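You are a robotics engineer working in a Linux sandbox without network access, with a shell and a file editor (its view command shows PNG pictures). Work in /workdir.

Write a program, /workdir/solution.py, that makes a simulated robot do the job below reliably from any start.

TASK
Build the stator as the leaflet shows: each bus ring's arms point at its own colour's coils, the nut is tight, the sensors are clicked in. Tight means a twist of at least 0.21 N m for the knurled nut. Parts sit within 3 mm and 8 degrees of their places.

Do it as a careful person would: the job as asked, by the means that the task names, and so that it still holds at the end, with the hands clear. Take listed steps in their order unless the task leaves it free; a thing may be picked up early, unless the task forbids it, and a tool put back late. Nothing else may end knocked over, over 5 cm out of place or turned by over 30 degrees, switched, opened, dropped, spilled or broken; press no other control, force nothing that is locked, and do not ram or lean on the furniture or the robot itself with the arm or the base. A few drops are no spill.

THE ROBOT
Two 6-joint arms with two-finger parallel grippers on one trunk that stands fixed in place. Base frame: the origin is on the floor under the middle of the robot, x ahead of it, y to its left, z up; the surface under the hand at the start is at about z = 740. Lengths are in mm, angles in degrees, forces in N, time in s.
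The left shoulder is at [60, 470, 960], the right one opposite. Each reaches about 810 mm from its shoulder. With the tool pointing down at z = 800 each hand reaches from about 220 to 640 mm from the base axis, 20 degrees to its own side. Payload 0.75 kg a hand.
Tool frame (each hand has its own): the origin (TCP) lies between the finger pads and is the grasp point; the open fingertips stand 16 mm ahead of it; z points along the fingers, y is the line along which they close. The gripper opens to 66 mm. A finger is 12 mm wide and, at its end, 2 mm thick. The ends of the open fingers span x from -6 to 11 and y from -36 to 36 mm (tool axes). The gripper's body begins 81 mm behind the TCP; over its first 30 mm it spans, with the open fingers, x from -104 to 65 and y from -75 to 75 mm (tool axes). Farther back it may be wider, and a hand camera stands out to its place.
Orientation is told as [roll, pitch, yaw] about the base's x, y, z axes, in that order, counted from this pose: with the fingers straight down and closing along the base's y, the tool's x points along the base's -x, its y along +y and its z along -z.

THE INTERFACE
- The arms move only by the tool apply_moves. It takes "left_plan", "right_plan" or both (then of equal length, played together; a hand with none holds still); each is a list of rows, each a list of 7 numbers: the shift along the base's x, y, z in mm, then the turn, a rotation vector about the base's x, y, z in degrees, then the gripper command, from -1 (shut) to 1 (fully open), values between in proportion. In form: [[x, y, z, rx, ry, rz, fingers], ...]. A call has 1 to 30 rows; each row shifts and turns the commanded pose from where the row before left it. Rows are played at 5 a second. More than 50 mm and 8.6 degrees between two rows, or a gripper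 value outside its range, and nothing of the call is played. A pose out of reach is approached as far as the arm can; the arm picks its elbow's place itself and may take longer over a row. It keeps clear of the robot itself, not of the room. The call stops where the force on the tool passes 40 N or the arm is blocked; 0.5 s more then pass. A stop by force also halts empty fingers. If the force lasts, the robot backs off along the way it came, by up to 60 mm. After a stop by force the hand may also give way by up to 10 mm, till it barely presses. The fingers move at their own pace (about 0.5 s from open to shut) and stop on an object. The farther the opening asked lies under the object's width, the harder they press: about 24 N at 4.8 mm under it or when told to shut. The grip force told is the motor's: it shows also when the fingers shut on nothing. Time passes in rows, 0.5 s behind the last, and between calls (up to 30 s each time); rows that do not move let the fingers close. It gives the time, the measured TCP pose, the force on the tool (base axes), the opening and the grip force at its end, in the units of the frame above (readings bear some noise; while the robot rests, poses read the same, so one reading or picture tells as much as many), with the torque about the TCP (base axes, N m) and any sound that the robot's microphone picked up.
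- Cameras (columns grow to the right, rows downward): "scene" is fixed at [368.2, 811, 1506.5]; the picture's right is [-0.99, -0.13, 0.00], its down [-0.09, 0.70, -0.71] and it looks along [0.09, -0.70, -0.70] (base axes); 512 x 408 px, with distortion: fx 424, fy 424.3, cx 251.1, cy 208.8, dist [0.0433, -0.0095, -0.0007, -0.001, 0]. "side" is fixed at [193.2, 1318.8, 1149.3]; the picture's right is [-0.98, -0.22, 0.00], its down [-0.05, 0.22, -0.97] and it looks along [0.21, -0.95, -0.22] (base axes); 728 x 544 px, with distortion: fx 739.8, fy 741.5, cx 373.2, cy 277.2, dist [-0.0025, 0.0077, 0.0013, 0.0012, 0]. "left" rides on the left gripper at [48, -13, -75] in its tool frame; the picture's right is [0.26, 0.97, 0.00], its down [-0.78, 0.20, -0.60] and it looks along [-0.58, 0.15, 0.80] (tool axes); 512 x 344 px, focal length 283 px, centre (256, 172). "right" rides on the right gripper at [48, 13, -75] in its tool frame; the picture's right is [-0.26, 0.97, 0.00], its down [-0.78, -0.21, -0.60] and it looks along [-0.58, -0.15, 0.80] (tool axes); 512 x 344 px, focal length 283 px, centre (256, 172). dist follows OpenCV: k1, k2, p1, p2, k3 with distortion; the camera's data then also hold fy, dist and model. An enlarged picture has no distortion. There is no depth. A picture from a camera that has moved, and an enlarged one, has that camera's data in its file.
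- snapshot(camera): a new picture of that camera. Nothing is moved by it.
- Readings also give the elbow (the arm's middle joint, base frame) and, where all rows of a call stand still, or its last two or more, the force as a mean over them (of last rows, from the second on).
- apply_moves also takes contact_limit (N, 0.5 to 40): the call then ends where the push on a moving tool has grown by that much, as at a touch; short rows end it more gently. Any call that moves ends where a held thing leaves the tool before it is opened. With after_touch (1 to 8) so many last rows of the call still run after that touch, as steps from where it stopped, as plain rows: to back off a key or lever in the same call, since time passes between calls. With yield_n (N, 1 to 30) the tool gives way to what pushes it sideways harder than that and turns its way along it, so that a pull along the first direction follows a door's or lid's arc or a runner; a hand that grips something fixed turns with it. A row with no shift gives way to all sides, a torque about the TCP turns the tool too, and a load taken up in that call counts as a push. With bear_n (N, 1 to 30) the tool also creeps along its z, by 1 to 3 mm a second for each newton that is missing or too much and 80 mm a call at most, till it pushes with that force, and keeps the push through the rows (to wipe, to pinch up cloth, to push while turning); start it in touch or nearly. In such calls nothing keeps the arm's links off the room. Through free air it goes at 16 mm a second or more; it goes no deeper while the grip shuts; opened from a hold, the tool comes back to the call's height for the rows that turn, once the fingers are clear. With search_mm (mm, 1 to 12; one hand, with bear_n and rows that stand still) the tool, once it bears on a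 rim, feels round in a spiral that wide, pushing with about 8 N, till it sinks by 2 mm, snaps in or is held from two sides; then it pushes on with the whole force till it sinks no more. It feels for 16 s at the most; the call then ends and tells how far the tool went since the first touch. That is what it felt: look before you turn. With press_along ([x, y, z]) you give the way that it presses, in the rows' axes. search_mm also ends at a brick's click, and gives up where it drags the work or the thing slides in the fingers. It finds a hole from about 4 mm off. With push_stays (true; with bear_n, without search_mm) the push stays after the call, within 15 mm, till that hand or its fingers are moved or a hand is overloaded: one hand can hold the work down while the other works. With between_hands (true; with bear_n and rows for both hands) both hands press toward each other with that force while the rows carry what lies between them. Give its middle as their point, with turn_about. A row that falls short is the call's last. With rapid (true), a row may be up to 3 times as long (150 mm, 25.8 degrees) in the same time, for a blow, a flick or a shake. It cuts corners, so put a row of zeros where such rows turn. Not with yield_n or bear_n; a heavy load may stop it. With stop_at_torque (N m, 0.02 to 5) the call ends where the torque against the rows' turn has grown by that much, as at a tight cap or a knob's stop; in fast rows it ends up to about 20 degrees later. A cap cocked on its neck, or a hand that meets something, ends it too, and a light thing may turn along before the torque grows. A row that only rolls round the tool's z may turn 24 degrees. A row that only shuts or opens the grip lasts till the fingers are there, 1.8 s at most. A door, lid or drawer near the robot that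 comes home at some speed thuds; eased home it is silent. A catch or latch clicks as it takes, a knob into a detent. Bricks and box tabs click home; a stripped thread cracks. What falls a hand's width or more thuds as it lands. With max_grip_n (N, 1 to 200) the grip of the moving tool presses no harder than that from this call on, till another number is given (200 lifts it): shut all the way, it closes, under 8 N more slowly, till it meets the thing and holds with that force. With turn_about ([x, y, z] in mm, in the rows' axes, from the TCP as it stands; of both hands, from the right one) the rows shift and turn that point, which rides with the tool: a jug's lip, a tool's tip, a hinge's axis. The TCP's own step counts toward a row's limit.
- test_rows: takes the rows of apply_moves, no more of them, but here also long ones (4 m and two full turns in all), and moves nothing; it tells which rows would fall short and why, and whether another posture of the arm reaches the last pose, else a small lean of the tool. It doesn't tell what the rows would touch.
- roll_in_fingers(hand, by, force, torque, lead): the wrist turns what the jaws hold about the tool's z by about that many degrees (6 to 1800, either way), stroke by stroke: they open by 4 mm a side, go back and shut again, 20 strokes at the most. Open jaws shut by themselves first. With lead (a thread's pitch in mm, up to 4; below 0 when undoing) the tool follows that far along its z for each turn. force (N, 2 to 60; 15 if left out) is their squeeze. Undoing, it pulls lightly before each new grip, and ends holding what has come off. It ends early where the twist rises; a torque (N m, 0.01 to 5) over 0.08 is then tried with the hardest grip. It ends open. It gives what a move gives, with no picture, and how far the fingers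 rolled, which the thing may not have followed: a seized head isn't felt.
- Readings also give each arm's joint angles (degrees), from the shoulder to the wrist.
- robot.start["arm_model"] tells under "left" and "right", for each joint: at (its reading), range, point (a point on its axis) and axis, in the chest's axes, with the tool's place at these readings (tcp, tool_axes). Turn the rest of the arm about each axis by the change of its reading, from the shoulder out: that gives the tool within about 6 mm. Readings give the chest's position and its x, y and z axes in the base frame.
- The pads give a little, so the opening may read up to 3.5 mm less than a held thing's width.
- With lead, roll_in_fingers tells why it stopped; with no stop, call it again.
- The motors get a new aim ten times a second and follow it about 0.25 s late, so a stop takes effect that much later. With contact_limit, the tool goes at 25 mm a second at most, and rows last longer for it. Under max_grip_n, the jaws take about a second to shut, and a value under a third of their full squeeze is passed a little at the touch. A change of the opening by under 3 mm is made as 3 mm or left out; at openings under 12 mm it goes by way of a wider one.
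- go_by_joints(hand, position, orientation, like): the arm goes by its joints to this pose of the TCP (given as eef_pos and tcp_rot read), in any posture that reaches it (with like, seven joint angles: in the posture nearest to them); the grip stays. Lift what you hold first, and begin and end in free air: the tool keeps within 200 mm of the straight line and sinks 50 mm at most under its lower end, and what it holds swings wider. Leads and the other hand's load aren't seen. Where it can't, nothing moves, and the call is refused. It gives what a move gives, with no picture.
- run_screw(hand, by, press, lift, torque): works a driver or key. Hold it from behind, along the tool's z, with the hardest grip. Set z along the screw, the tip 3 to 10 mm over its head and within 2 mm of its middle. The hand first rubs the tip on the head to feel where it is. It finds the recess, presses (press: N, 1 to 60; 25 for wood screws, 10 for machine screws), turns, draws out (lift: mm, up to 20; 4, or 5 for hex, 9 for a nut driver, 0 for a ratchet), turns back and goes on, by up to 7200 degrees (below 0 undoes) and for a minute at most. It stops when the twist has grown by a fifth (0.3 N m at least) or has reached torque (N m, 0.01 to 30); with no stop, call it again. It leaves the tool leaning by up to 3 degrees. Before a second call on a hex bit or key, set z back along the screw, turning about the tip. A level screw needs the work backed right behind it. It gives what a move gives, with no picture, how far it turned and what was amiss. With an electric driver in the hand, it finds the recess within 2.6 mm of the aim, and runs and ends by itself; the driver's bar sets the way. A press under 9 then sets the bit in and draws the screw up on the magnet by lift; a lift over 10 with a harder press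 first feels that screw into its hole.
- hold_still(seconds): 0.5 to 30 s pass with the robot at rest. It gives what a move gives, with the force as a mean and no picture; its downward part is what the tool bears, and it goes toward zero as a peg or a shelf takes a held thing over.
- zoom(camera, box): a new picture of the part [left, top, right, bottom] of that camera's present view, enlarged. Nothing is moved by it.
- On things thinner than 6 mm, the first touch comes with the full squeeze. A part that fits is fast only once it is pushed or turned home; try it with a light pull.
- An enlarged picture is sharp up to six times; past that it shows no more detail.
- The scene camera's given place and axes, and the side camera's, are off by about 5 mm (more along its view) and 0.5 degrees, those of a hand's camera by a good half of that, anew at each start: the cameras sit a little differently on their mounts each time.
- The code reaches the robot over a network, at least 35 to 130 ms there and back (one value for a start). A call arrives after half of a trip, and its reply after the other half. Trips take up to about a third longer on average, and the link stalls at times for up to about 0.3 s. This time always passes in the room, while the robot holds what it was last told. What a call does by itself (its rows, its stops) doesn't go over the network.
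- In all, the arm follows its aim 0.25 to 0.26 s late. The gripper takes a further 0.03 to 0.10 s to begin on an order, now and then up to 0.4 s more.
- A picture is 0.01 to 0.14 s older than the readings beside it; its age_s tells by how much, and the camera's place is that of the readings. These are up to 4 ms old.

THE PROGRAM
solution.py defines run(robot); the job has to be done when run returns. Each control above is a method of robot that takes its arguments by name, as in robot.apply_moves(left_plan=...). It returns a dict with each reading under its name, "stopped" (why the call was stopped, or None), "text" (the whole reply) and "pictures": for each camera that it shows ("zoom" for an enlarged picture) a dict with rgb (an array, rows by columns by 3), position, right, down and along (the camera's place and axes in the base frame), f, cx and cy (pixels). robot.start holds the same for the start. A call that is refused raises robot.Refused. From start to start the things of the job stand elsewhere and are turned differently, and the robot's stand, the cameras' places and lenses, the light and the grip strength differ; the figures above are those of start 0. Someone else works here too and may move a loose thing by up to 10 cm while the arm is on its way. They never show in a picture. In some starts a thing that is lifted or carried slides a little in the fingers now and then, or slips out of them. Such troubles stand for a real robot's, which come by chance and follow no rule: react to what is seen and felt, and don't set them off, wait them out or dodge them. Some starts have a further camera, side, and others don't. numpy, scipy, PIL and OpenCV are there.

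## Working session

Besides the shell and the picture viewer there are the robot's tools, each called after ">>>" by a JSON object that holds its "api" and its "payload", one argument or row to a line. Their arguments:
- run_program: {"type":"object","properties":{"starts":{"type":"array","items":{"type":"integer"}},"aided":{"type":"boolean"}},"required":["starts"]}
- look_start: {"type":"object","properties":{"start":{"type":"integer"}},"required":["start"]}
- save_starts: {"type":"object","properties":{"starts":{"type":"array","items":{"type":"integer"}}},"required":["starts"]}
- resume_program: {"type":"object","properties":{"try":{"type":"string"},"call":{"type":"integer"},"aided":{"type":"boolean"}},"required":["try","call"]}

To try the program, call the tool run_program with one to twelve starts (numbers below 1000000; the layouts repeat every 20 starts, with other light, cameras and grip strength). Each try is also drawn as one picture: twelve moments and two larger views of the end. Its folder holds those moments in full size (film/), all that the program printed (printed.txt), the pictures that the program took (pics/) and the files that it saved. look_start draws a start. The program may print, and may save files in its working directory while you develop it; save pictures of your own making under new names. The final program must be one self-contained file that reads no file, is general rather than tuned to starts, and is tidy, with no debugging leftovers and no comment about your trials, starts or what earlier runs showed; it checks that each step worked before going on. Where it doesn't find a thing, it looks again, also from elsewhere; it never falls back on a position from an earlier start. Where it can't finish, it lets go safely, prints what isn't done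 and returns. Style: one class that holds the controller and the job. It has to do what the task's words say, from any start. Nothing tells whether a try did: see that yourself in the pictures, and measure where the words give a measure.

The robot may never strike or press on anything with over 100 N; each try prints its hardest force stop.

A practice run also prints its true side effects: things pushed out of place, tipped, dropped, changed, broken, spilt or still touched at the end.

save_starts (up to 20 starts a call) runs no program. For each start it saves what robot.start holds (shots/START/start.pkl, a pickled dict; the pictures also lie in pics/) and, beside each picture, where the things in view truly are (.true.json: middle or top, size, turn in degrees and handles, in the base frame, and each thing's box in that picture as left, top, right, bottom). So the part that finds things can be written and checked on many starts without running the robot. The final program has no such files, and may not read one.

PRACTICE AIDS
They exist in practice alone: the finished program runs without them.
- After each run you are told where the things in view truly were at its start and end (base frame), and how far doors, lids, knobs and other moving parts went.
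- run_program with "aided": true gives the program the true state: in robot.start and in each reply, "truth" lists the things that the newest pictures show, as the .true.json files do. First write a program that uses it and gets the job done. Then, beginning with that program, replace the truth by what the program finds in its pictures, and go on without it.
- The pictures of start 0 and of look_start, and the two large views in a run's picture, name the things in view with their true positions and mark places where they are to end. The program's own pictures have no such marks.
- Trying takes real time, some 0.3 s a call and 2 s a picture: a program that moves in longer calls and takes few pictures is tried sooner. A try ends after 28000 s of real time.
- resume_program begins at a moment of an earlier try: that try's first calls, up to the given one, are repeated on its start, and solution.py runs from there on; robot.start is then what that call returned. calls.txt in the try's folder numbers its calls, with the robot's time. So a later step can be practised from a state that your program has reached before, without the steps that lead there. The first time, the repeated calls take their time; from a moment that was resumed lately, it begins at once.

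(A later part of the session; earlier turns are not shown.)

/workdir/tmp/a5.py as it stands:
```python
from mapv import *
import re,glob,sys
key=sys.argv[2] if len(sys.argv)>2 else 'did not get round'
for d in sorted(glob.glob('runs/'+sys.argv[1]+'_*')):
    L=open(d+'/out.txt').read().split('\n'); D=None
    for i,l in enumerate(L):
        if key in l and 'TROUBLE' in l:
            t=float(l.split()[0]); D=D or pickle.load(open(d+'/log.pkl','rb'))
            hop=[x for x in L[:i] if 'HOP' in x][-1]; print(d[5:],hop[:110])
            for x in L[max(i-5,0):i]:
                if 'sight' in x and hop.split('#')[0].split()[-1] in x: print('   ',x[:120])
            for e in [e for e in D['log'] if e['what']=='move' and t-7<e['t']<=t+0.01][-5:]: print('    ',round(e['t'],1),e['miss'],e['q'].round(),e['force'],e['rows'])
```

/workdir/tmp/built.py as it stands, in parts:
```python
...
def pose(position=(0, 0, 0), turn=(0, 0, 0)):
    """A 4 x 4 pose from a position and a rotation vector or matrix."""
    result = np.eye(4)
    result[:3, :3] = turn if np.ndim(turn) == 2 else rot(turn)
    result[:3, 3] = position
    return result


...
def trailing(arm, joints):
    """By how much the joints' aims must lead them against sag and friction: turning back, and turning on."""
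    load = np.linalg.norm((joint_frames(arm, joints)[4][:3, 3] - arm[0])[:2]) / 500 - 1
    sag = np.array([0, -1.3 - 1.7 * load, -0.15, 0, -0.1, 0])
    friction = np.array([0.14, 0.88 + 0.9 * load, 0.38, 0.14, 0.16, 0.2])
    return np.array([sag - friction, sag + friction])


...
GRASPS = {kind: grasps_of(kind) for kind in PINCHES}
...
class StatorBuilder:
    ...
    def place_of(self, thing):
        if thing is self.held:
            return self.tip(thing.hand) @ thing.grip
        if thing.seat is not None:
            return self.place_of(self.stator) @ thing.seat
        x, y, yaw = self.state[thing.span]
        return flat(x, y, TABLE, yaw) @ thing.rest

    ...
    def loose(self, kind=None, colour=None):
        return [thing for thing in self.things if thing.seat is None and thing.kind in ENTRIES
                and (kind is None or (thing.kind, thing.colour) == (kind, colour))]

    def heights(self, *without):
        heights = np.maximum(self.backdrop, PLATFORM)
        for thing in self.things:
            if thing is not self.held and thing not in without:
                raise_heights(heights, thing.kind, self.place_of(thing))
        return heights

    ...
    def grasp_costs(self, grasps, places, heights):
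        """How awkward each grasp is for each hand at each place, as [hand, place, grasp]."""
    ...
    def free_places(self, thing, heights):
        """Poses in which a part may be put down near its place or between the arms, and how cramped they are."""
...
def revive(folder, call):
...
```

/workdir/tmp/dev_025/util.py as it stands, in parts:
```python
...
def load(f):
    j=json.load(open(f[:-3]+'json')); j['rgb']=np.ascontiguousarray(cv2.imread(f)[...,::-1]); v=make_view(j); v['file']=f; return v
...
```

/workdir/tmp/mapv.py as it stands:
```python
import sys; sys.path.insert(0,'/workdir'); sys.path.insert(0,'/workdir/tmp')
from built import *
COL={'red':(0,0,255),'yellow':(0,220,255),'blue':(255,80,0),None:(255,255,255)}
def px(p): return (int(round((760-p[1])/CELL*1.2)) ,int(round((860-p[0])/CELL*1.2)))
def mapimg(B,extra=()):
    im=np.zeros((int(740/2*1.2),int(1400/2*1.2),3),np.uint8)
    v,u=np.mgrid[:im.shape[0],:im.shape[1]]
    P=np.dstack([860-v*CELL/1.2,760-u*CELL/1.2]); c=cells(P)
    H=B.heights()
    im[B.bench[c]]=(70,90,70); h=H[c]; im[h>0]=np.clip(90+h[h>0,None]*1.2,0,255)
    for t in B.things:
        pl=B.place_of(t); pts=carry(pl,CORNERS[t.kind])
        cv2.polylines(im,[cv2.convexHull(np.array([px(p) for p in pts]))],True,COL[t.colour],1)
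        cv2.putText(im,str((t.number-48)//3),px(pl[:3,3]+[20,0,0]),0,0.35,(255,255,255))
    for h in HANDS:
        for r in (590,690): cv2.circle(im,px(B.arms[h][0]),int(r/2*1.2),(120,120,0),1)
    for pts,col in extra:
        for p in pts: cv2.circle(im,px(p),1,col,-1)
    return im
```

View /workdir/tmp/v.png

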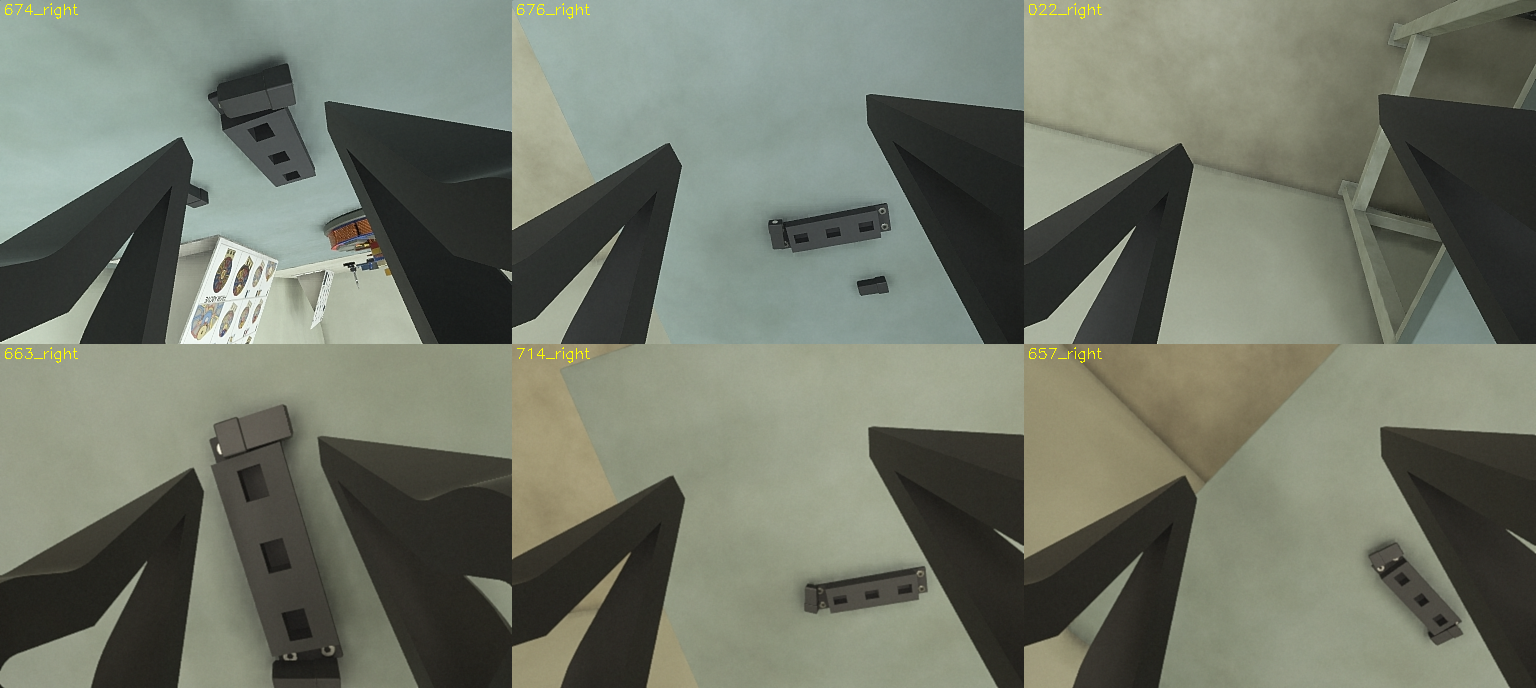

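```bash
cd /workdir && python3 tmp/a5.py 025 'did not get round' | cut -c1-200; python3 tmp/a5.py 025 'grip missed' | cut -c1-200; grep -h TROUBLE runs/025_start28/out.txt | cut -c1-120
```

```text
025_start26  570.6 HOP blue coil#23 [340. -40. 740.] left cost 0.00 grasp 16 42 56 tilt 0 -> ('seat', array([ 45., -45.,  
     578.0     sight 63 blue coil#23 0.71 239 [ 0.3 -0.  -0.2  1.2 -0.3 -0.6] 6
     579.8 [-2.2  0.7 -1.5 -1.  -0.3 -0.6] [ -61.   70.   39.   -0.   66. -149.] [-5.9, 9.9, 3.2] 4
     580.7 [-1.8  0.3 -5.2 -0.9 -0.2 -0.4] [ -61.   71.   39.   -0.   66. -149.] [-7.6, 14.6, 3.1] 1
     581.5 [-0.5  1.9 -7.6 -0.4 -0.3  0.1] [ -61.   71.   38.    0.   66. -150.] [-6.2, 11.3, 2.9] 1
     582.5 [-1.6  0.6 -9.  -0.7 -0.   0.2] [ -61.   72.   38.   -0.   66. -150.] [-4.7, 9.3, 1.9] 2
     583.6 [-1.6  0.5 -9.7 -0.7  0.  -0.5] [ -61.   72.   38.   -0.   66. -149.] [1.8, -2.5, 4.4] 2
025_start28  520.3 HOP yellow coil#29 [342. -39. 740.] left cost 0.00 grasp 16 42 56 tilt 0 -> ('seat', array([45., 45., 1
     527.6     sight 61 yellow coil#29 0.85 217 [ 0.3  1.8 -0.7  1.8 -0.1  0.8] 13
     529.3 [ 1.  -2.9  2.8 -2.1 -0.8 -0.2] [ -63.   71.   37.    4.   70. -153.] [-3.9, 7.3, 3.1] 4
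     530.1 [ 1.3 -0.1 -2.2 -1.2 -0.7  0.3] [ -63.   71.   37.    4.   70. -153.] [-5.1, 10.2, 1.9] 1
     530.9 [-0.9  0.5 -5.4 -0.9 -0.1 -0.2] [ -63.   72.   36.    4.   71. -153.] [-4.0, 8.4, 3.1] 1
     531.6 [ -0.5   2.3 -10.2  -0.3  -0.2  -0.2] [ -63.   72.   36.    4.   71. -153.] [-8.0, 15.6, 2.8] 1
     532.6 [ -0.4   2.3 -10.2  -0.3  -0.2  -0.2] [ -63.   73.   36.    4.   71. -153.] [-5.8, 10.6, 4.0] 2
025_start37  937.8 HOP sensor#17 [381.   0. 740.] left cost 0.00 grasp 16 15.8 29.8 tilt 0 -> ('seat', array([112., -40., 
     949.9 [ 2.  -1.5  2.3 -0.2 -0.1  0.3] [-54.  70.  35.  -4.  75.  -1.] [1.9, -2.7, 3.5] 3
     950.6 [ 1.7 -1.4  3.6 -0.3 -0.3 -0. ] [-55.  70.  36.  -4.  75.  -1.] [10.8, -13.3, -3.0] 1
     951.4 [-2.  -2.5  0.8 -0.1 -0.3 -0.3] [-55.  70.  36.  -3.  75.  -1.] [2.7, -2.2, 3.6] 1
     952.2 [-1.   5.3 -4.5  0.9  0.9  0.3] [-54.  70.  36.  -4.  76.  -1.] [-9.1, 12.8, 2.0] 1
     953.2 [ 2.8 -6.8  7.8 -0.9 -0.9  0.3] [-55.  70.  34.  -3.  75.  -1.] [0.4, 0.4, -4.7] 2
025_start29  519.5 HOP red ring#7 [724. 348. 740.] left cost 1.53 grasp 8 52 66 tilt 30 -> (array([580., 280., 740.]), 'up
     532.8     sight 60 red ring#7 0.91 217 [-0.6 -0.   0.8  0.2  0.3 -0.1] 1
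     532.8 [-0.9  0.8 -1.9  0.3  0.7 -0.4] [  -7.   65.   49.  -14.   41. -155.] [-8.5, 0.8, 2.5] 44
     534.7 [ 0.4 -0.6  3.5  0.  -0.1 -0.1] [  -8.   73.   39.  -13.   41. -157.] [-15.4, 1.6, 3.0] 4
     535.5 [ 0.6 -0.3  1.3  0.2 -0.3 -0.3] [  -8.   74.   39.  -13.   41. -156.] [-12.1, 0.5, 3.7] 1
 248.3   TROUBLE stopped in row 6 (right hand): the held thing left the tool; the commanded pose is now the measured one
 476.6   TROUBLE stopped in row 2 (right hand): the held thing left the tool; the commanded pose is now the measured one
 494.0   TROUBLE stopped in row 2 (right hand): the held thing left the tool; the commanded pose is now the measured one
 532.6   TROUBLE the fingers did not get round the part
 663.6   TROUBLE stopped in row 22 (right hand): the held thing left the tool; the commanded pose is now the measured on
 809.2   TROUBLE the ring is not seen on its seat
 938.5   TROUBLE stopped in row 5 (left hand): the held thing left the tool; the commanded pose is now the measured one
```

```bash
cd /workdir && cat > tmp/g1.py <<'E'
from mapv import *
np.set_printoptions(precision=2,suppress=True,linewidth=220)
for run,t0,t1 in [('025_start26',575,584),('025_start28',526,533),('025_start37',946,954)]:
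    D=pickle.load(open(f'runs/{run}/log.pkl','rb')); print(run)
    for e in D['log']:
        if e['what']=='move' and t0<e['t']<t1:
            print(round(e['t'],1),'miss',e['miss'][:3].round(1),'q',e['q'][:3],'aim',(e['seen']+e['q'])[:3],'cmd',e['command'][:3],'run',e['run'][:3],'lead',e['lead'][:,1],e['lead'][:,2])
E
python3 tmp/g1.py
```

```text
025_start26
578.0 miss [-3.1  0.5 -3. ] q [-60.89  66.5   38.03] aim [-60.99  67.54  33.54] cmd [-60.99  67.54  33.54] run [-0.66  3.92 -6.76] lead [-2.71 -0.41] [-1.06 -0.39]
579.8 miss [-2.2  0.7 -1.5] q [-60.81  70.38  39.09] aim [-60.83  71.44  34.77] cmd [-60.83  71.44  34.77] run [ 0.03  0.58 -0.28] lead [-2.71 -0.41] [-1.06 -0.39]
580.7 miss [-1.8  0.3 -5.2] q [-60.79  71.03  38.52] aim [-60.8   71.89  34.32] cmd [-60.8   71.89  34.32] run [ 0.06  1.46 -3.26] lead [-2.51  0.04] [-1.51 -0.59]
581.5 miss [-0.5  1.9 -7.6] q [-60.75  71.47  38.12] aim [-60.79  72.25  34.32] cmd [-60.79  72.25  34.32] run [ 0.04  0.81 -2.69] lead [-2.35  0.41] [-1.51 -0.59]
582.5 miss [-1.6  0.6 -9. ] q [-60.75  71.68  37.98] aim [-60.79  72.4   34.32] cmd [-60.79  72.4   34.32] run [ 0.    0.11 -0.61] lead [-2.28  0.56] [-1.51 -0.59]
583.6 miss [-1.6  0.5 -9.7] q [-60.73  71.78  37.92] aim [-60.79  72.4   34.32] cmd [-60.79  72.4   34.32] run [ 0.    0.05 -0.58] lead [-2.28  0.56] [-1.51 -0.59]
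025_start28
527.6 miss [-1.9 -0.6  1.9] q [-62.87  67.1   35.56] aim [-63.07  67.88  31.11] cmd [-63.07  67.88  31.11] run [-0.64  4.1  -7.18] lead [-3.3  -1.22] [-0.84  0.3 ]
529.3 miss [ 1.  -2.9  2.8] q [-62.93  70.7   37.19] aim [-63.11  71.37  33.04] cmd [-63.11  71.37  33.04] run [-0.04  0.61 -0.26] lead [-3.3  -1.22] [-0.84  0.3 ]
530.1 miss [ 1.3 -0.1 -2.2] q [-62.91  71.46  36.64] aim [-63.16  71.82  32.59] cmd [-63.16  71.82  32.59] run [-0.06  1.89 -3.31] lead [-3.1  -0.77] [-1.29  0.1 ]
530.9 miss [-0.9  0.5 -5.4] q [-62.91  71.89  36.39] aim [-63.19  72.27  32.59] cmd [-63.19  72.27  32.59] run [-0.08  1.13 -2.75] lead [-2.9  -0.32] [-1.29  0.1 ]
531.6 miss [ -0.5   2.3 -10.2] q [-62.93  72.5   36.13] aim [-63.23  72.59  32.59] cmd [-63.23  72.59  32.59] run [-0.08  0.7  -2.5 ] lead [-2.76 -0.01] [-1.29  0.1 ]
532.6 miss [ -0.4   2.3 -10.2] q [-62.92  72.51  36.1 ] aim [-63.22  72.59  32.59] cmd [-63.22  72.59  32.59] run [-0.04  0.04 -0.61] lead [-2.76 -0.01] [-1.29  0.1 ]
025_start37
947.6 miss [ 4.2 -3.   1.4] q [-54.43  68.82  28.84] aim [-54.45  66.28  31.68] cmd [-54.45  66.28  31.68] run [-0.68  3.98 -6.89] lead [-2.65 -0.57] [-1.29 -0.01]
948.7 miss [ 3.  -2.7 -0.4] q [-54.46  68.66  31.45] aim [-54.48  64.33  34.68] cmd [-54.48  64.33  34.68] run [-0.12 -1.76  5.62] lead [-2.64 -0.57] [-1.29 -0.01]
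949.9 miss [ 2.  -1.5  2.3] q [-54.48  70.07  34.98] aim [-54.53  68.99  36.06] cmd [-54.53  68.99  36.06] run [-0.05  0.23  0.57] lead [-3.09 -0.77] [-1.29 -0.01]
950.6 miss [ 1.7 -1.4  3.6] q [-54.54  69.58  35.7 ] aim [-54.59  66.6   36.51] cmd [-54.59  66.6   36.51] run [-0.09 -0.32  1.09] lead [-3.16 -0.91] [-1.09  0.44]
951.4 miss [-2.  -2.5  0.8] q [-54.94  69.66  36.08] aim [-54.6   68.88  36.67] cmd [-54.6   68.88  36.67] run [-0.04  0.18  0.36] lead [-3.08 -0.87] [-1.02  0.6 ]
952.2 miss [-1.   5.3 -4.5] q [-54.29  70.11  36.29] aim [-53.83  68.92  36.67] cmd [-53.83  68.92  36.67] run [0.36 0.09 0.  ] lead [-3.06 -0.83] [-1.02  0.6 ]
953.2 miss [ 2.8 -6.8  7.8] q [-54.8   69.81  34.41] aim [-54.5   66.63  35.04] cmd [-54.5   66.63  35.04] run [-0.08 -0.09 -0.06] lead [-3.13 -0.99] [-1.02  0.6 ]
```

```bash
cd /workdir && grep -B4 -A22 "537.9   TROUBLE" runs/025_start29/out.txt | cut -c1-180; echo; grep -B26 -A32 "809.2   TROUBLE" runs/025_start28/out.txt | cut -c1-180
cat > tmp/g2.py <<'E'
from mapv import *
import glob
np.set_printoptions(precision=2,suppress=True,linewidth=220)
B=revive('025_start38',min(pickle.load(open('runs/025_start38/log.pkl','rb'))['moments']))
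for run in sorted(glob.glob('runs/025_*')):
    D=pickle.load(open(f'{run}/log.pkl','rb'))
    E=[e for e in D['log'] if e['what']=='move' and e['learn']==9.0 and e['hand']=='left']
    L=np.array([e['lead']-trailing(B.arms['left'],e['q']) for e in E])
    S=np.array([e['seen']-trailing(B.arms['left'],e['q'])[(e['run']>0).astype(int),np.arange(6)] for e in E]); R=np.array([e['run'] for e in E])
    print(run,len(E),'learned max',np.abs(L).max((0,1)))
    for sg in(-1,1): print('    seen-model',sg,*[np.percentile(S[R[:,k]*sg>0.03,k],[10,50,90]) for k in range(6)])
E
python3 tmp/g2.py
```

```text
 519.5 HOP red ring#7 [724. 348. 740.] left cost 1.53 grasp 8 52 66 tilt 30 -> (array([580., 280., 740.]), 'up 1.0')
 532.8     sight 60 red ring#7 0.91 217 [-0.6 -0.   0.8  0.2  0.3 -0.1] 1
 532.8   view 60 left tip [702.1 357.5 780.8] seen 1 missing []
 537.9     shut left red ring#7 52 0.0 [ 3.5 -1.1 -2.3  0.1  0.4  0.2]
 537.9   TROUBLE the grip missed
 546.4     discover 61 [747. 336.] coil red 0.30 ring red 0.91
 546.4   view 61 left tip [467.4 361.5 940.2] seen 3 missing []
 546.4 call 360
 546.4 HOP red ring#7 [724. 348. 740.] left cost 2.10 grasp 13 52 66 tilt 30 -> (array([560., 300., 740.]), 'up 1.0')
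 552.2     sight 62 red ring#7 0.11 211 [ 0.9  4.3 -1.7  0.3 -0.5 -2.2] 34
 552.2   view 62 left tip [704.  356.1 779.9] seen 1 missing []
 552.2     discover 62 [724. 348.] ring red 0.05 ring red 0.79 tumbled [750. 335. 740.] up [0. 0. 1.]
 552.2 call 362
 552.2 HOP red ring#25 [751. 335. 740.] left cost 2.73 grasp 1 52 66 tilt 40 -> (array([500., 400., 740.]), 'up 1.0')
 559.4     sight 63 red ring#25 0.86 223 [ 0.2  0.3  0.4  0.2 -0.  -0.3] 0
 559.4   view 63 left tip [721.  330.4 777.4] seen 1 missing []
 564.4     shut left red ring#25 52 50.8 [-0.3  2.  -0.4 -0.2  0.  -0.6]
 569.0     grip 64 red ring#25 0.83 283 [-0.8  0.1  0.4  0.4  0.  -0.3]
 569.0   view 64 left tip [500.3 402.9 769.9] seen 2 missing []
 572.3     down red ring#25 1 [ 0.2 -1.6  1.3 -0.1 -0.2 -0.4]
 575.3 call 377
 575.3 HOP red ring#25 [500. 398. 740.] left cost 0.00 grasp 5 52 66 tilt 0 -> ('seat', array([ 0.,  0., 43.]))
 577.5     sight 65 red ring#25 0.89 219 [-0.2  0.6 -0.1  0.3 -0.3  0. ] 1
 577.5   view 65 left tip [500.8 398.9 787.3] seen 2 missing []
 582.0     shut left red ring#25 52 50.9 [-0.4 -0.9 -1.2 -0.2  0.   0.2]
 591.3     grip 66 red ring#25 0.83 268 [ 0.4 -0.1  0.6 -0.1 -0.   0.2]
 591.3     sight 66 stator#0 0.69 735 [ 0.2  0.   0.3 -0.3  0.  -0.3] 7

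 764.8   view 82 left tip [368.3 179.3 790.5] seen 2 missing []
 768.7     aligned blue coil#20 [-2.2  4.2 -3.3  0.8 -0.1 -0. ]
 769.7     press 38.8 5 0 -4.9 [-1.5  0.1 -5.   0.4 -0.2 -0.1] [-4.4, 5.3, 2.8]
 770.9     press 22.9 4 0 -3.8 [-0.5 -0.2 -3.8  0.5 -0.  -0.1] [-5.8, 4.4, 3.8]
 771.9     press 13.8 5 0 -0.7 [-0.4 -0.2 -0.8  0.3 -0.2 -0.1] [0.0, -2.7, 16.5]
 775.2     sight 83 stator#0 0.65 1843 [ 0.1  0.1  0.3  0.   0.1 -0.1] 1
 775.2   view 83 left tip [372.7 181.9 788.8] seen 1 missing [('coil', 'blue')]
 775.2     seated 83 blue coil#20 0.82 192 [-0.2 -0.1  0.   0.4 -0.3  0.2] 0.61
 775.2 call 511
 775.2 HOP red ring#9 [612. 326. 740.] left cost 0.00 grasp 5 52 66 tilt 0 -> ('seat', array([ 0.,  0., 43.]))
 781.8     sight 84 red ring#9 0.82 196 [-0.4  0.  -0.3  0.3 -0.2 -0. ] 1
 781.8   view 84 left tip [613.6 330.7 788.7] seen 1 missing []
 788.2     shut left red ring#9 52 50.8 [ 1.1 -1.5 -2.4  0.5  0.7  1.1]
 795.6     grip 85 red ring#9 0.83 264 [-0.2  0.2  0.2  0.4 -0.8  1.1]
 795.6     sight 85 stator#0 0.64 877 [-0.3  0.1  0.4  0.1  0.  -0.1] 2
 795.6   view 85 left tip [419.9 146.4 851. ] seen 2 missing []
 798.7     grip 86 red ring#9 0.82 264 [ 0.   0.  -0.  -0.2 -0.1  0. ]
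 798.7     sight 86 stator#0 0.63 1219 [0.  0.  0.1 0.1 0.1 0. ] 1
 798.7   view 86 left tip [424.9 142.2 817.6] seen 2 missing []
 802.3     aligned red ring#9 [ 2.6 -1.2 -3.5 -1.2 -1.4 -0.4]
 803.3     press 66.5 5 0 -1.8 [ 5.5 -1.2 -1.8 -1.1 -1.8  0.3] [-3.3, 5.3, 16.5]
 804.5     press 53.7 4 0 -0.9 [ 6.3 -1.3 -0.8 -1.2 -2.  -0.4] [-0.5, 2.6, 19.0]
 806.2     press 43.0 5 0 -3.0 [ 6.2 -1.4 -3.  -1.1 -1.8  0.4] [-3.4, 4.5, 16.4]
 809.2     sight 87 stator#0 0.52 2183 [ 0.1 -0.2  0.1 -0.1 -0.1  0. ] 1
 809.2   view 87 left tip [434.3 141.2 812.8] seen 1 missing [('ring', 'red')]
 809.2     seated 87 red ring#9 0.26 280 [-0.8  1.5 23.7 -0.1 -0.8  1.1] 0.82
 809.2   TROUBLE the ring is not seen on its seat
 816.1     discover 88 [444.  97.] ring red -0.25 ring red 0.66 tumbled [421. 143. 806.] up [-0.2  0.4  0.9]
 816.1   view 88 left tip [353.3 302.8 932.8] seen 3 missing []
 816.1 call 541
 816.1 HOP red ring#31 [422. 142. 806.] left cost 1.63 grasp 26 52 66 tilt 20 -> (array([420., 320., 740.]), 'up 1.0')
 821.3     sight 89 stator#0 0.53 1996 [-0.2 -0.1 -0.2 -0.1  0.3  0.1] 3
 821.3     sight 89 red ring#31 0.75 251 [-0.5  0.6  0.3 -0.2  0.1  0.4] 0
 821.3     discover 89 [730. 154.] nut pale 0.40
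 821.3   view 89 left tip [423.  127.7 841.3] seen 2 missing []
 826.8     shut left red ring#31 52 49.4 [-1.  -0.7 -0.3  0.5  0.5  0.3]
 831.6     grip 90 red ring#31 0.74 274 [ 0.4  0.  -0.8  1.1 -1.6  1.4]
 831.6   view 90 left tip [422.5 318.7 763.7] seen 2 missing []
 834.9     down red ring#31 1 [ 4.8 -3.4  0.4 -0.5 -0.1 -1.2]
 837.9 call 557
 837.9 HOP red ring#31 [427. 315. 740.] left cost 0.00 grasp 5 52 66 tilt 0 -> ('seat', array([ 0.,  0., 43.]))
 840.4     sight 91 red ring#31 0.86 208 [ 0.2  0.1  0.5  0.2 -0.2  0.5] 1
 840.4   view 91 left tip [426.6 316.3 782.5] seen 2 missing []
 845.2     shut left red ring#31 52 50.8 [ 3.1 -3.8 -1.2  1.1  1.2  2.5]
 854.1     grip 92 red ring#31 0.83 243 [ 0.   0.2  0.4  0.7 -1.2  2.3]
 854.1     sight 92 stator#0 0.62 866 [-0.3  0.3  0.4  0.1  0.  -0.1] 1
 854.1   view 92 left tip [419.3 144.4 854.2] seen 2 missing []
 856.6     grip 93 red ring#31 0.83 243 [ 0.   0.  -0.1  0.3  0.1  0. ]
 856.6     sight 93 stator#0 0.62 1313 [ 0.3 -0.2  0.   0.   0.1  0.1] 1
 856.6   view 93 left tip [425.3 143.2 819.2] seen 2 missing []
 860.8     aligned red ring#31 [ 1.9 -0.4  2.1 -1.  -1.4 -0.2]
 862.0     press 66.5 5 0 -9.3 [-0.7  0.7 -9.3 -0.5 -0.6  0.5] [0.7, -1.6, 5.1]
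 863.2     press 46.2 4 0 -3.8 [ 0.2 -0.1 -3.7 -0.6 -0.7  0.2] [-6.9, 6.4, 14.9]
 866.2     sight 94 stator#0 0.57 2145 [-0.2 -0.2  0.1  0.  -0.  -0. ] 1
 866.2   view 94 left tip [424.1 144.8 816.3] seen 1 missing [('ring', 'red')]
 866.2     seated 94 red ring#31 0.79 234 [-0.2  0.3  0.1  0.2 -0.1  0.3] 0.77
 866.2 call 580
 866.2 HOP yellow ring#15 [601. 497. 740.] left cost 0.00 grasp 5 52 66 tilt 0 -> ('seat', array([ 0.,  0., 52.]))
 875.1     sight 95 yellow ring#15 0.89 211 [-0.9  0.2  0.3  0.4 -0.2 -0. ] 2
runs/025_start26 101 learned max [0.55 1.1  1.1  0.98 1.1  1.1 ]
    seen-model -1 [-0.33 -0.04  0.07] [-0.82 -0.53 -0.03] [-3.04 -0.73  0.39] [-0.78 -0.18  0.21] [-1.03  0.07  0.72] [-0.94 -0.27  0.06]
    seen-model 1 [-0.17 -0.02  0.21] [-0.58  0.06  1.39] [-0.81 -0.09  1.06] [-0.14  0.15  0.76] [-0.04  1.07  3.01] [-0.72 -0.14  0.45]
runs/025_start28 158 learned max [0.85 1.11 1.1  1.1  1.1  1.1 ]
    seen-model -1 [-0.57 -0.05  0.13] [-1.41 -0.83  0.1 ] [-2.99 -1.08  0.04] [-1.71 -0.54  0.03] [-0.63  0.07  1.13] [-1.89 -0.32  0.32]
    seen-model 1 [-0.1   0.13  0.51] [-0.95 -0.13  0.53] [-0.58 -0.09  0.59] [-0.39  0.03  1.36] [0.12 1.67 3.33] [-0.46  0.12  1.1 ]
runs/025_start29 126 learned max [0.41 1.07 1.1  0.54 1.03 0.57]
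    seen-model -1 [-0.32 -0.05  0.15] [-0.05  0.22  0.68] [-1.41 -0.79  0.1 ] [-0.19 -0.02  0.16] [-0.23  0.19  0.6 ] [-0.27 -0.04  0.21]
    seen-model 1 [-0.25 -0.1   0.13] [-0.14  0.28  0.68] [-1.32 -0.61  0.07] [-0.2  -0.01  0.3 ] [-0.13  0.28  0.76] [-0.45 -0.15  0.23]
runs/025_start33 92 learned max [0.23 0.85 0.95 0.28 0.72 0.48]
    seen-model -1 [-0.18 -0.05  0.12] [-0.36 -0.21 -0.06] [-0.77 -0.12  0.19] [-0.2  -0.01  0.26] [-0.22  0.12  0.44] [-0.27 -0.02  0.26]
    seen-model 1 [-0.15  0.01  0.17] [-0.59 -0.21  0.12] [-0.41 -0.03  0.54] [-0.16  0.07  0.19] [0.15 0.36 0.76] [-0.44 -0.08  0.17]
runs/025_start37 99 learned max [0.6  0.69 0.83 0.28 0.65 0.75]
    seen-model -1 [-0.12  0.09  0.23] [-0.53 -0.19  0.09] [-0.72 -0.33  0.11] [-0.21 -0.    0.25] [-0.37  0.11  0.55] [-0.01  0.24  0.52]
    seen-model 1 [-0.03  0.25  0.39] [-0.47 -0.18  0.22] [-0.46 -0.1   0.62] [-0.24 -0.06  0.15] [-0.21  0.27  0.6 ] [-0.19  0.1   0.61]
runs/025_start38 104 learned max [0.32 0.54 0.92 0.76 0.68 0.51]
    seen-model -1 [-0.32 -0.16 -0.01] [-0.38 -0.15  0.11] [-0.9 -0.4 -0.1] [-0.34 -0.01  0.15] [-0.3   0.22  0.6 ] [-0.41 -0.12  0.14]
    seen-model 1 [-0.19 -0.04  0.09] [-0.32  0.04  0.28] [-0.67 -0.21  0.29] [-0.21  0.01  0.15] [0.   0.21 0.64] [-0.54 -0.12  0.18]
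```

```bash
cd /workdir && for d in runs/024_* runs/025_*; do echo $d $(grep "seated.* nut\|stopped stopped" $d/out.txt | sed -E 's/.*stopped stopped in row ([0-9]+).*/STOP\1/; s/.*nut#[0-9]+ ([0-9.]+) [0-9]+ \[ *[-0-9.]+ +[-0-9.]+ +([-0-9.]+).*/\2/' | tr '\n' ' ') "| washer" $(grep "seated.*washer\|seated.*ring" $d/out.txt | sed -E 's/.*#[0-9]+ ([0-9.]+) [0-9]+ \[ *[-0-9.]+ +[-0-9.]+ +([-0-9.]+).*/\2/' | tr '\n' ' '); done; for d in runs/025_*; do echo $d; grep twist $d/out.txt | awk '{printf "%s:%s:%s ", $3,$4,$5}' | tail -c 400; echo; done
```

```text
runs/024_start23 7.4 6.6 5.7 4.7 3.8 2.4 1.5 1.3 | washer 0.5 0.9 0.4 0.4
runs/024_start26 | washer
runs/024_start28 | washer
runs/024_start29 7.8 6.6 5.7 4.9 3.6 3.8 2.2 1.7 | washer -0.1 0.3 0.2 0.4
runs/024_start30 7.5 6.6 5.6 4.8 3.6 2.2 1.4 1.5 | washer 0.4 0.4 0.5 0.2
runs/024_start31 8.1 7.2 6.1 5.3 4.1 3.2 1.7 1.8 | washer 0.4 0.8 0.7 0.5
runs/024_start32 7.2 7.2 5.7 4.3 4.2 2.7 1.7 2.2 | washer 0.3 0.5 0.1 0.3
runs/024_start33 7.4 6.8 5.3 4.1 2.6 1.8 0.8 1.2 | washer 0.8 0.9 0.1 0.7
runs/024_start36 7.9 6.8 5.9 5.2 3.8 2.1 2.3 STOP25 1.8 0. | washer 0.4 0.6 0.5 0.7
runs/024_start37 7. 6.8 5.8 4.7 2.7 2.2 1. 1. | washer 0.6 0.8 0.3 0.4
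runs/024_start38 | washer
runs/024_start39 7.8 7.1 6.1 5.3 4. 2.7 1.6 1.2 | washer 0.9 1.1 0.6 0.7
runs/025_start26 | washer 0.4 0.8 0.4 0.4
runs/025_start28 8. 7.1 6. 5.1 4.2 3.3 2.6 STOP24 1.7 -0.3 | washer 23.7 0.1 0.5 -0. 0.2
runs/025_start29 18.1 7.5 6.6 5.9 5.1 4. 3.3 2.4 STOP22 2.2 STOP3 2.5 STOP3 2.5 STOP3 2.4 STOP3 2.2 2. 0.1 | washer 0.2 0.5 0.1 0.1
runs/025_start33 7.5 6.7 5.8 5.1 3.4 1.8 1. 1.7 | washer 0.8 1.3 -0. 0.9
runs/025_start37 7.4 6.8 5.7 4.9 3.2 2.1 1.6 1.2 | washer 0.5 0.7 0.7 0.7
runs/025_start38 6.9 7. 5.7 4.7 3.2 2. 1.1 1.5 | washer 0.1 -0.1 0.1 0.2
runs/025_start26

runs/025_start28
-149.9:35:30.6 -139.9:35:30.8 -129.1:26:30.4 
runs/025_start29
-150.0:37:30.6 -139.2:25:30.4 -128.2:6:29.7 -150.2:40:30.8 -139.4:32:30.8 -130.2:40:30.4 
runs/025_start33
 71.0:9:30.4 81.0:4:30.4 91.0:6:30.4 101.0:2:30.4 110.8:7:30.4 121.0:3:30.4 131.1:1:30.4 141.2:6:30.4 151.3:5:30.4 -148.4:3:30.4 -138.3:1:30.4 -128.2:2:30.4 -118.2:6:30.4 -108.4:7:30.4 -98.1:8:30.4 -88.3:11:30.4 -78.4:10:30.4 -68.5:10:30.4 -58.7:12:30.4 -48.7:20:30.4 -38.8:15:30.4 -29.0:19:30.4 -18.8:20:30.4 -9.0:20:30.4 1.0:25:30.4 11.1:28:30.4 20.6:32:30.4 30.9:30:30.8 40.4:31:30.4 49.8:47:30.4 
runs/025_start37
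4:0:30.5 80.6:1:30.5 90.3:7:30.5 100.5:4:30.5 110.3:5:30.5 120.4:3:30.5 130.4:3:30.5 140.5:0:30.5 150.3:6:30.5 -149.5:4:30.6 -139.6:-1:30.6 -129.6:-2:30.6 -119.2:4:30.6 -109.6:14:30.6 -99.6:13:30.6 -89.5:8:30.6 -79.9:16:30.6 -70.2:10:30.6 -59.9:19:30.6 -50.3:18:30.6 -40.5:20:30.6 -30.2:20:30.6 -20.4:20:30.6 -10.6:18:30.6 -0.3:18:30.6 9.4:20:30.6 19.1:24:30.6 28.6:32:30.6 39.3:26:30.5 48.4:45:30.5 
runs/025_start38
6 62.1:0:30.6 72.3:4:30.6 82.5:6:30.6 92.2:8:30.6 102.1:5:30.6 112.1:8:30.6 122.4:7:30.6 132.1:9:30.6 141.8:7:30.6 151.7:9:30.6 -147.7:2:30.6 -137.7:5:30.6 -127.6:2:30.6 -117.8:3:30.6 -108.1:7:30.6 -98.4:9:30.6 -88.2:10:30.6 -78.5:10:30.6 -68.6:16:30.6 -58.3:21:30.6 -48.4:16:30.6 -38.6:19:30.6 -28.9:19:30.6 -19.0:22:30.6 -8.6:23:30.6 1.1:22:30.6 10.9:27:30.6 20.6:32:30.6 30.4:30:30.6 40.4:36:30.6 
```

```bash
cd /workdir && cat > tmp/g3.py <<'E'
from mapv import *
B=revive('025_start26',563)
t=B.loose('nut')[0]; G=GRASPS['nut']; H=B.heights(t)
now=B.grasp_costs(G,B.place_of(t)[None],H)[:,0]
for h in (0,1):
    for i in np.flatnonzero(np.isfinite(now[h])):
        g=G[i]
        if abs(g.pose[1,1])>0.99 and g.plain: print(h,i,g.pose[:3,3].round(1),g.pose[:3,2].round(2),g.pose[:3,1].round(1),now[h,i])
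print(np.isfinite(now).sum(1),len(G),sum(g.plain for g in G))
places,cr=B.free_places(t,H); print(len(places))
side=places[np.abs(places[:,2,2])<0.5]
idx=[i for i,g in enumerate(G) if abs(g.pose[1,1])>0.99 and g.plain and g.pose[1,1]>0]
c=B.grasp_costs([G[i] for i in idx],side,H)
up=B.grasp_costs([G[i] for i in idx],places[np.abs(places[:,2,2])>0.5],H)
for k,i in enumerate(idx): print(i,G[i].pose[:3,3].round(1),G[i].pose[:3,2].round(2),'side',np.isfinite(c[:,:,k]).sum(1),'up',np.isfinite(up[:,:,k]).sum(1))
E
python3 tmp/g3.py
```

```text
0 224 [ 2.5 -0.  12.1] [-0.2  0.   1. ] [0. 1. 0.] 0.02278837
0 225 [ 2.9 -0.  12.5] [ 0. -0.  1.] [0. 1. 0.] 0.0
0 226 [ 3.2 -0.  11.1] [ 0.2 -0.   1. ] [0. 1. 0.] 0.02278837
0 227 [ 3.2 -0.   9.7] [ 0.3 -0.   0.9] [0. 1. 0.] 0.68704665
0 234 [-2.3  0.  11.7] [ 0.3 -0.   0.9] [-0. -1.  0.] 0.6588127
0 235 [-2.5  0.  12.1] [ 0.2 -0.   1. ] [-0. -1.  0.] 0.07521238
1 224 [ 2.5 -0.  12.1] [-0.2  0.   1. ] [0. 1. 0.] 0.02278837
1 225 [ 2.9 -0.  12.5] [ 0. -0.  1.] [0. 1. 0.] 0.0
1 226 [ 3.2 -0.  11.1] [ 0.2 -0.   1. ] [0. 1. 0.] 0.02278837
1 227 [ 3.2 -0.   9.7] [ 0.3 -0.   0.9] [0. 1. 0.] 0.13036662
1 233 [-2.3  0.  11.4] [ 0.5 -0.   0.9] [-0. -1.  0.] 1.448799
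1 234 [-2.3  0.  11.7] [ 0.3 -0.   0.9] [-0. -1.  0.] 0.09046107
1 235 [-2.5  0.  12.1] [ 0.2 -0.   1. ] [-0. -1.  0.] 0.07521238
[41 82] 572 286
1781
66 [ 2.  -0.   4.1] [ 0.8 -0.  -0.6] side [0 0] up [ 0 17]
67 [ 1.  -0.   3.8] [ 0.6 -0.  -0.8] side [0 0] up [10 45]
68 [-0.   0.   3.7] [ 0.5 -0.  -0.9] side [0 0] up [20 75]
69 [-1.   0.   3.8] [ 0.3 -0.  -0.9] side [0 0] up [24 88]
70 [-2.   0.   4.1] [ 0.2 -0.  -1. ] side [0 0] up [24 94]
71 [-2.9  0.   4.5] [ 0.  0. -1.] side [0 0] up [ 20 103]
72 [-3.7  0.   5.1] [-0.2  0.  -1. ] side [0 0] up [11 88]
73 [-4.4  0.   5.8] [-0.3  0.  -0.9] side [0 0] up [ 1 72]
74 [-5.   0.   6.6] [-0.5  0.  -0.9] side [0 0] up [ 0 54]
75 [-5.4  0.   7.5] [-0.6  0.  -0.8] side [ 39 375] up [ 0 34]
76 [-5.7  0.   8.5] [-0.8  0.  -0.6] side [ 73 520] up [0 0]
132 [-5.4  0.   7.5] [-0.6  0.  -0.8] side [ 39 375] up [ 0 34]
133 [-5.7  0.   8.5] [-0.8  0.  -0.6] side [ 73 520] up [0 0]
134 [-5.8  0.   9.5] [-0.9  0.  -0.5] side [187 720] up [0 0]
135 [-5.7  0.  10.5] [-0.9  0.  -0.3] side [186 878] up [0 0]
136 [-5.4  0.  11.5] [-1.   0.  -0.2] side [209 933] up [0 0]
137 [-5.   0.  12.4] [-1.  0. -0.] side [173 989] up [0 0]
138 [-4.4  0.  13.2] [-1.   0.   0.2] side [121 908] up [0 0]
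139 [-3.7  0.  13.9] [-0.9  0.   0.3] side [ 79 829] up [0 0]
140 [-2.9  0.  14.5] [-0.9  0.   0.5] side [ 33 625] up [0 0]
141 [-2.   0.  14.9] [-0.8  0.   0.6] side [ 13 482] up [0 0]
142 [-1.   0.  15.2] [-0.6  0.   0.8] side [0 0] up [0 0]
220 [ 3.  -0.  10.7] [-0.8  0.   0.6] side [ 16 481] up [0 0]
221 [ 2.5 -0.  11. ] [-0.6  0.   0.8] side [0 0] up [0 0]
222 [ 2.3 -0.  11.4] [-0.5  0.   0.9] side [0 0] up [0 0]
223 [ 2.3 -0.  11.7] [-0.3  0.   0.9] side [0 0] up [0 0]
224 [ 2.5 -0.  12.1] [-0.2  0.   1. ] side [0 0] up [0 0]
225 [ 2.9 -0.  12.5] [ 0. -0.  1.] side [0 0] up [0 0]
226 [ 3.2 -0.  11.1] [ 0.2 -0.   1. ] side [0 0] up [0 0]
227 [ 3.2 -0.   9.7] [ 0.3 -0.   0.9] side [0 0] up [0 0]
228 [ 2.7 -0.   8.5] [ 0.5 -0.   0.9] side [0 0] up [0 0]
229 [ 1.9 -0.   7.3] [ 0.6 -0.   0.8] side [0 0] up [0 0]
230 [ 0.7 -0.   6.3] [ 0.8 -0.   0.6] side [0 0] up [0 0]
```

```bash
cd /workdir && grep -h "discover" runs/02[45]_*/out.txt | grep -v tumbled | grep -o "nut [a-z]* 0\.[4-9][0-9]" | awk '{print $2, substr($3,1,3)}' | sort | uniq -c; grep "discover" runs/02[45]_*/out.txt | grep -v tumbled | grep "nut pale 0\.\(4[2-9]\|[5-9]\)" | cut -c1-150 | head -30
```

```text
      3 pale 0.4
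      1 yellow 0.4
      7 yellow 0.6
      4 yellow 0.7
      1 yellow 0.8
runs/025_start29/out.txt:  24.6     discover 3 [689. -84.] nut pale 0.45
```

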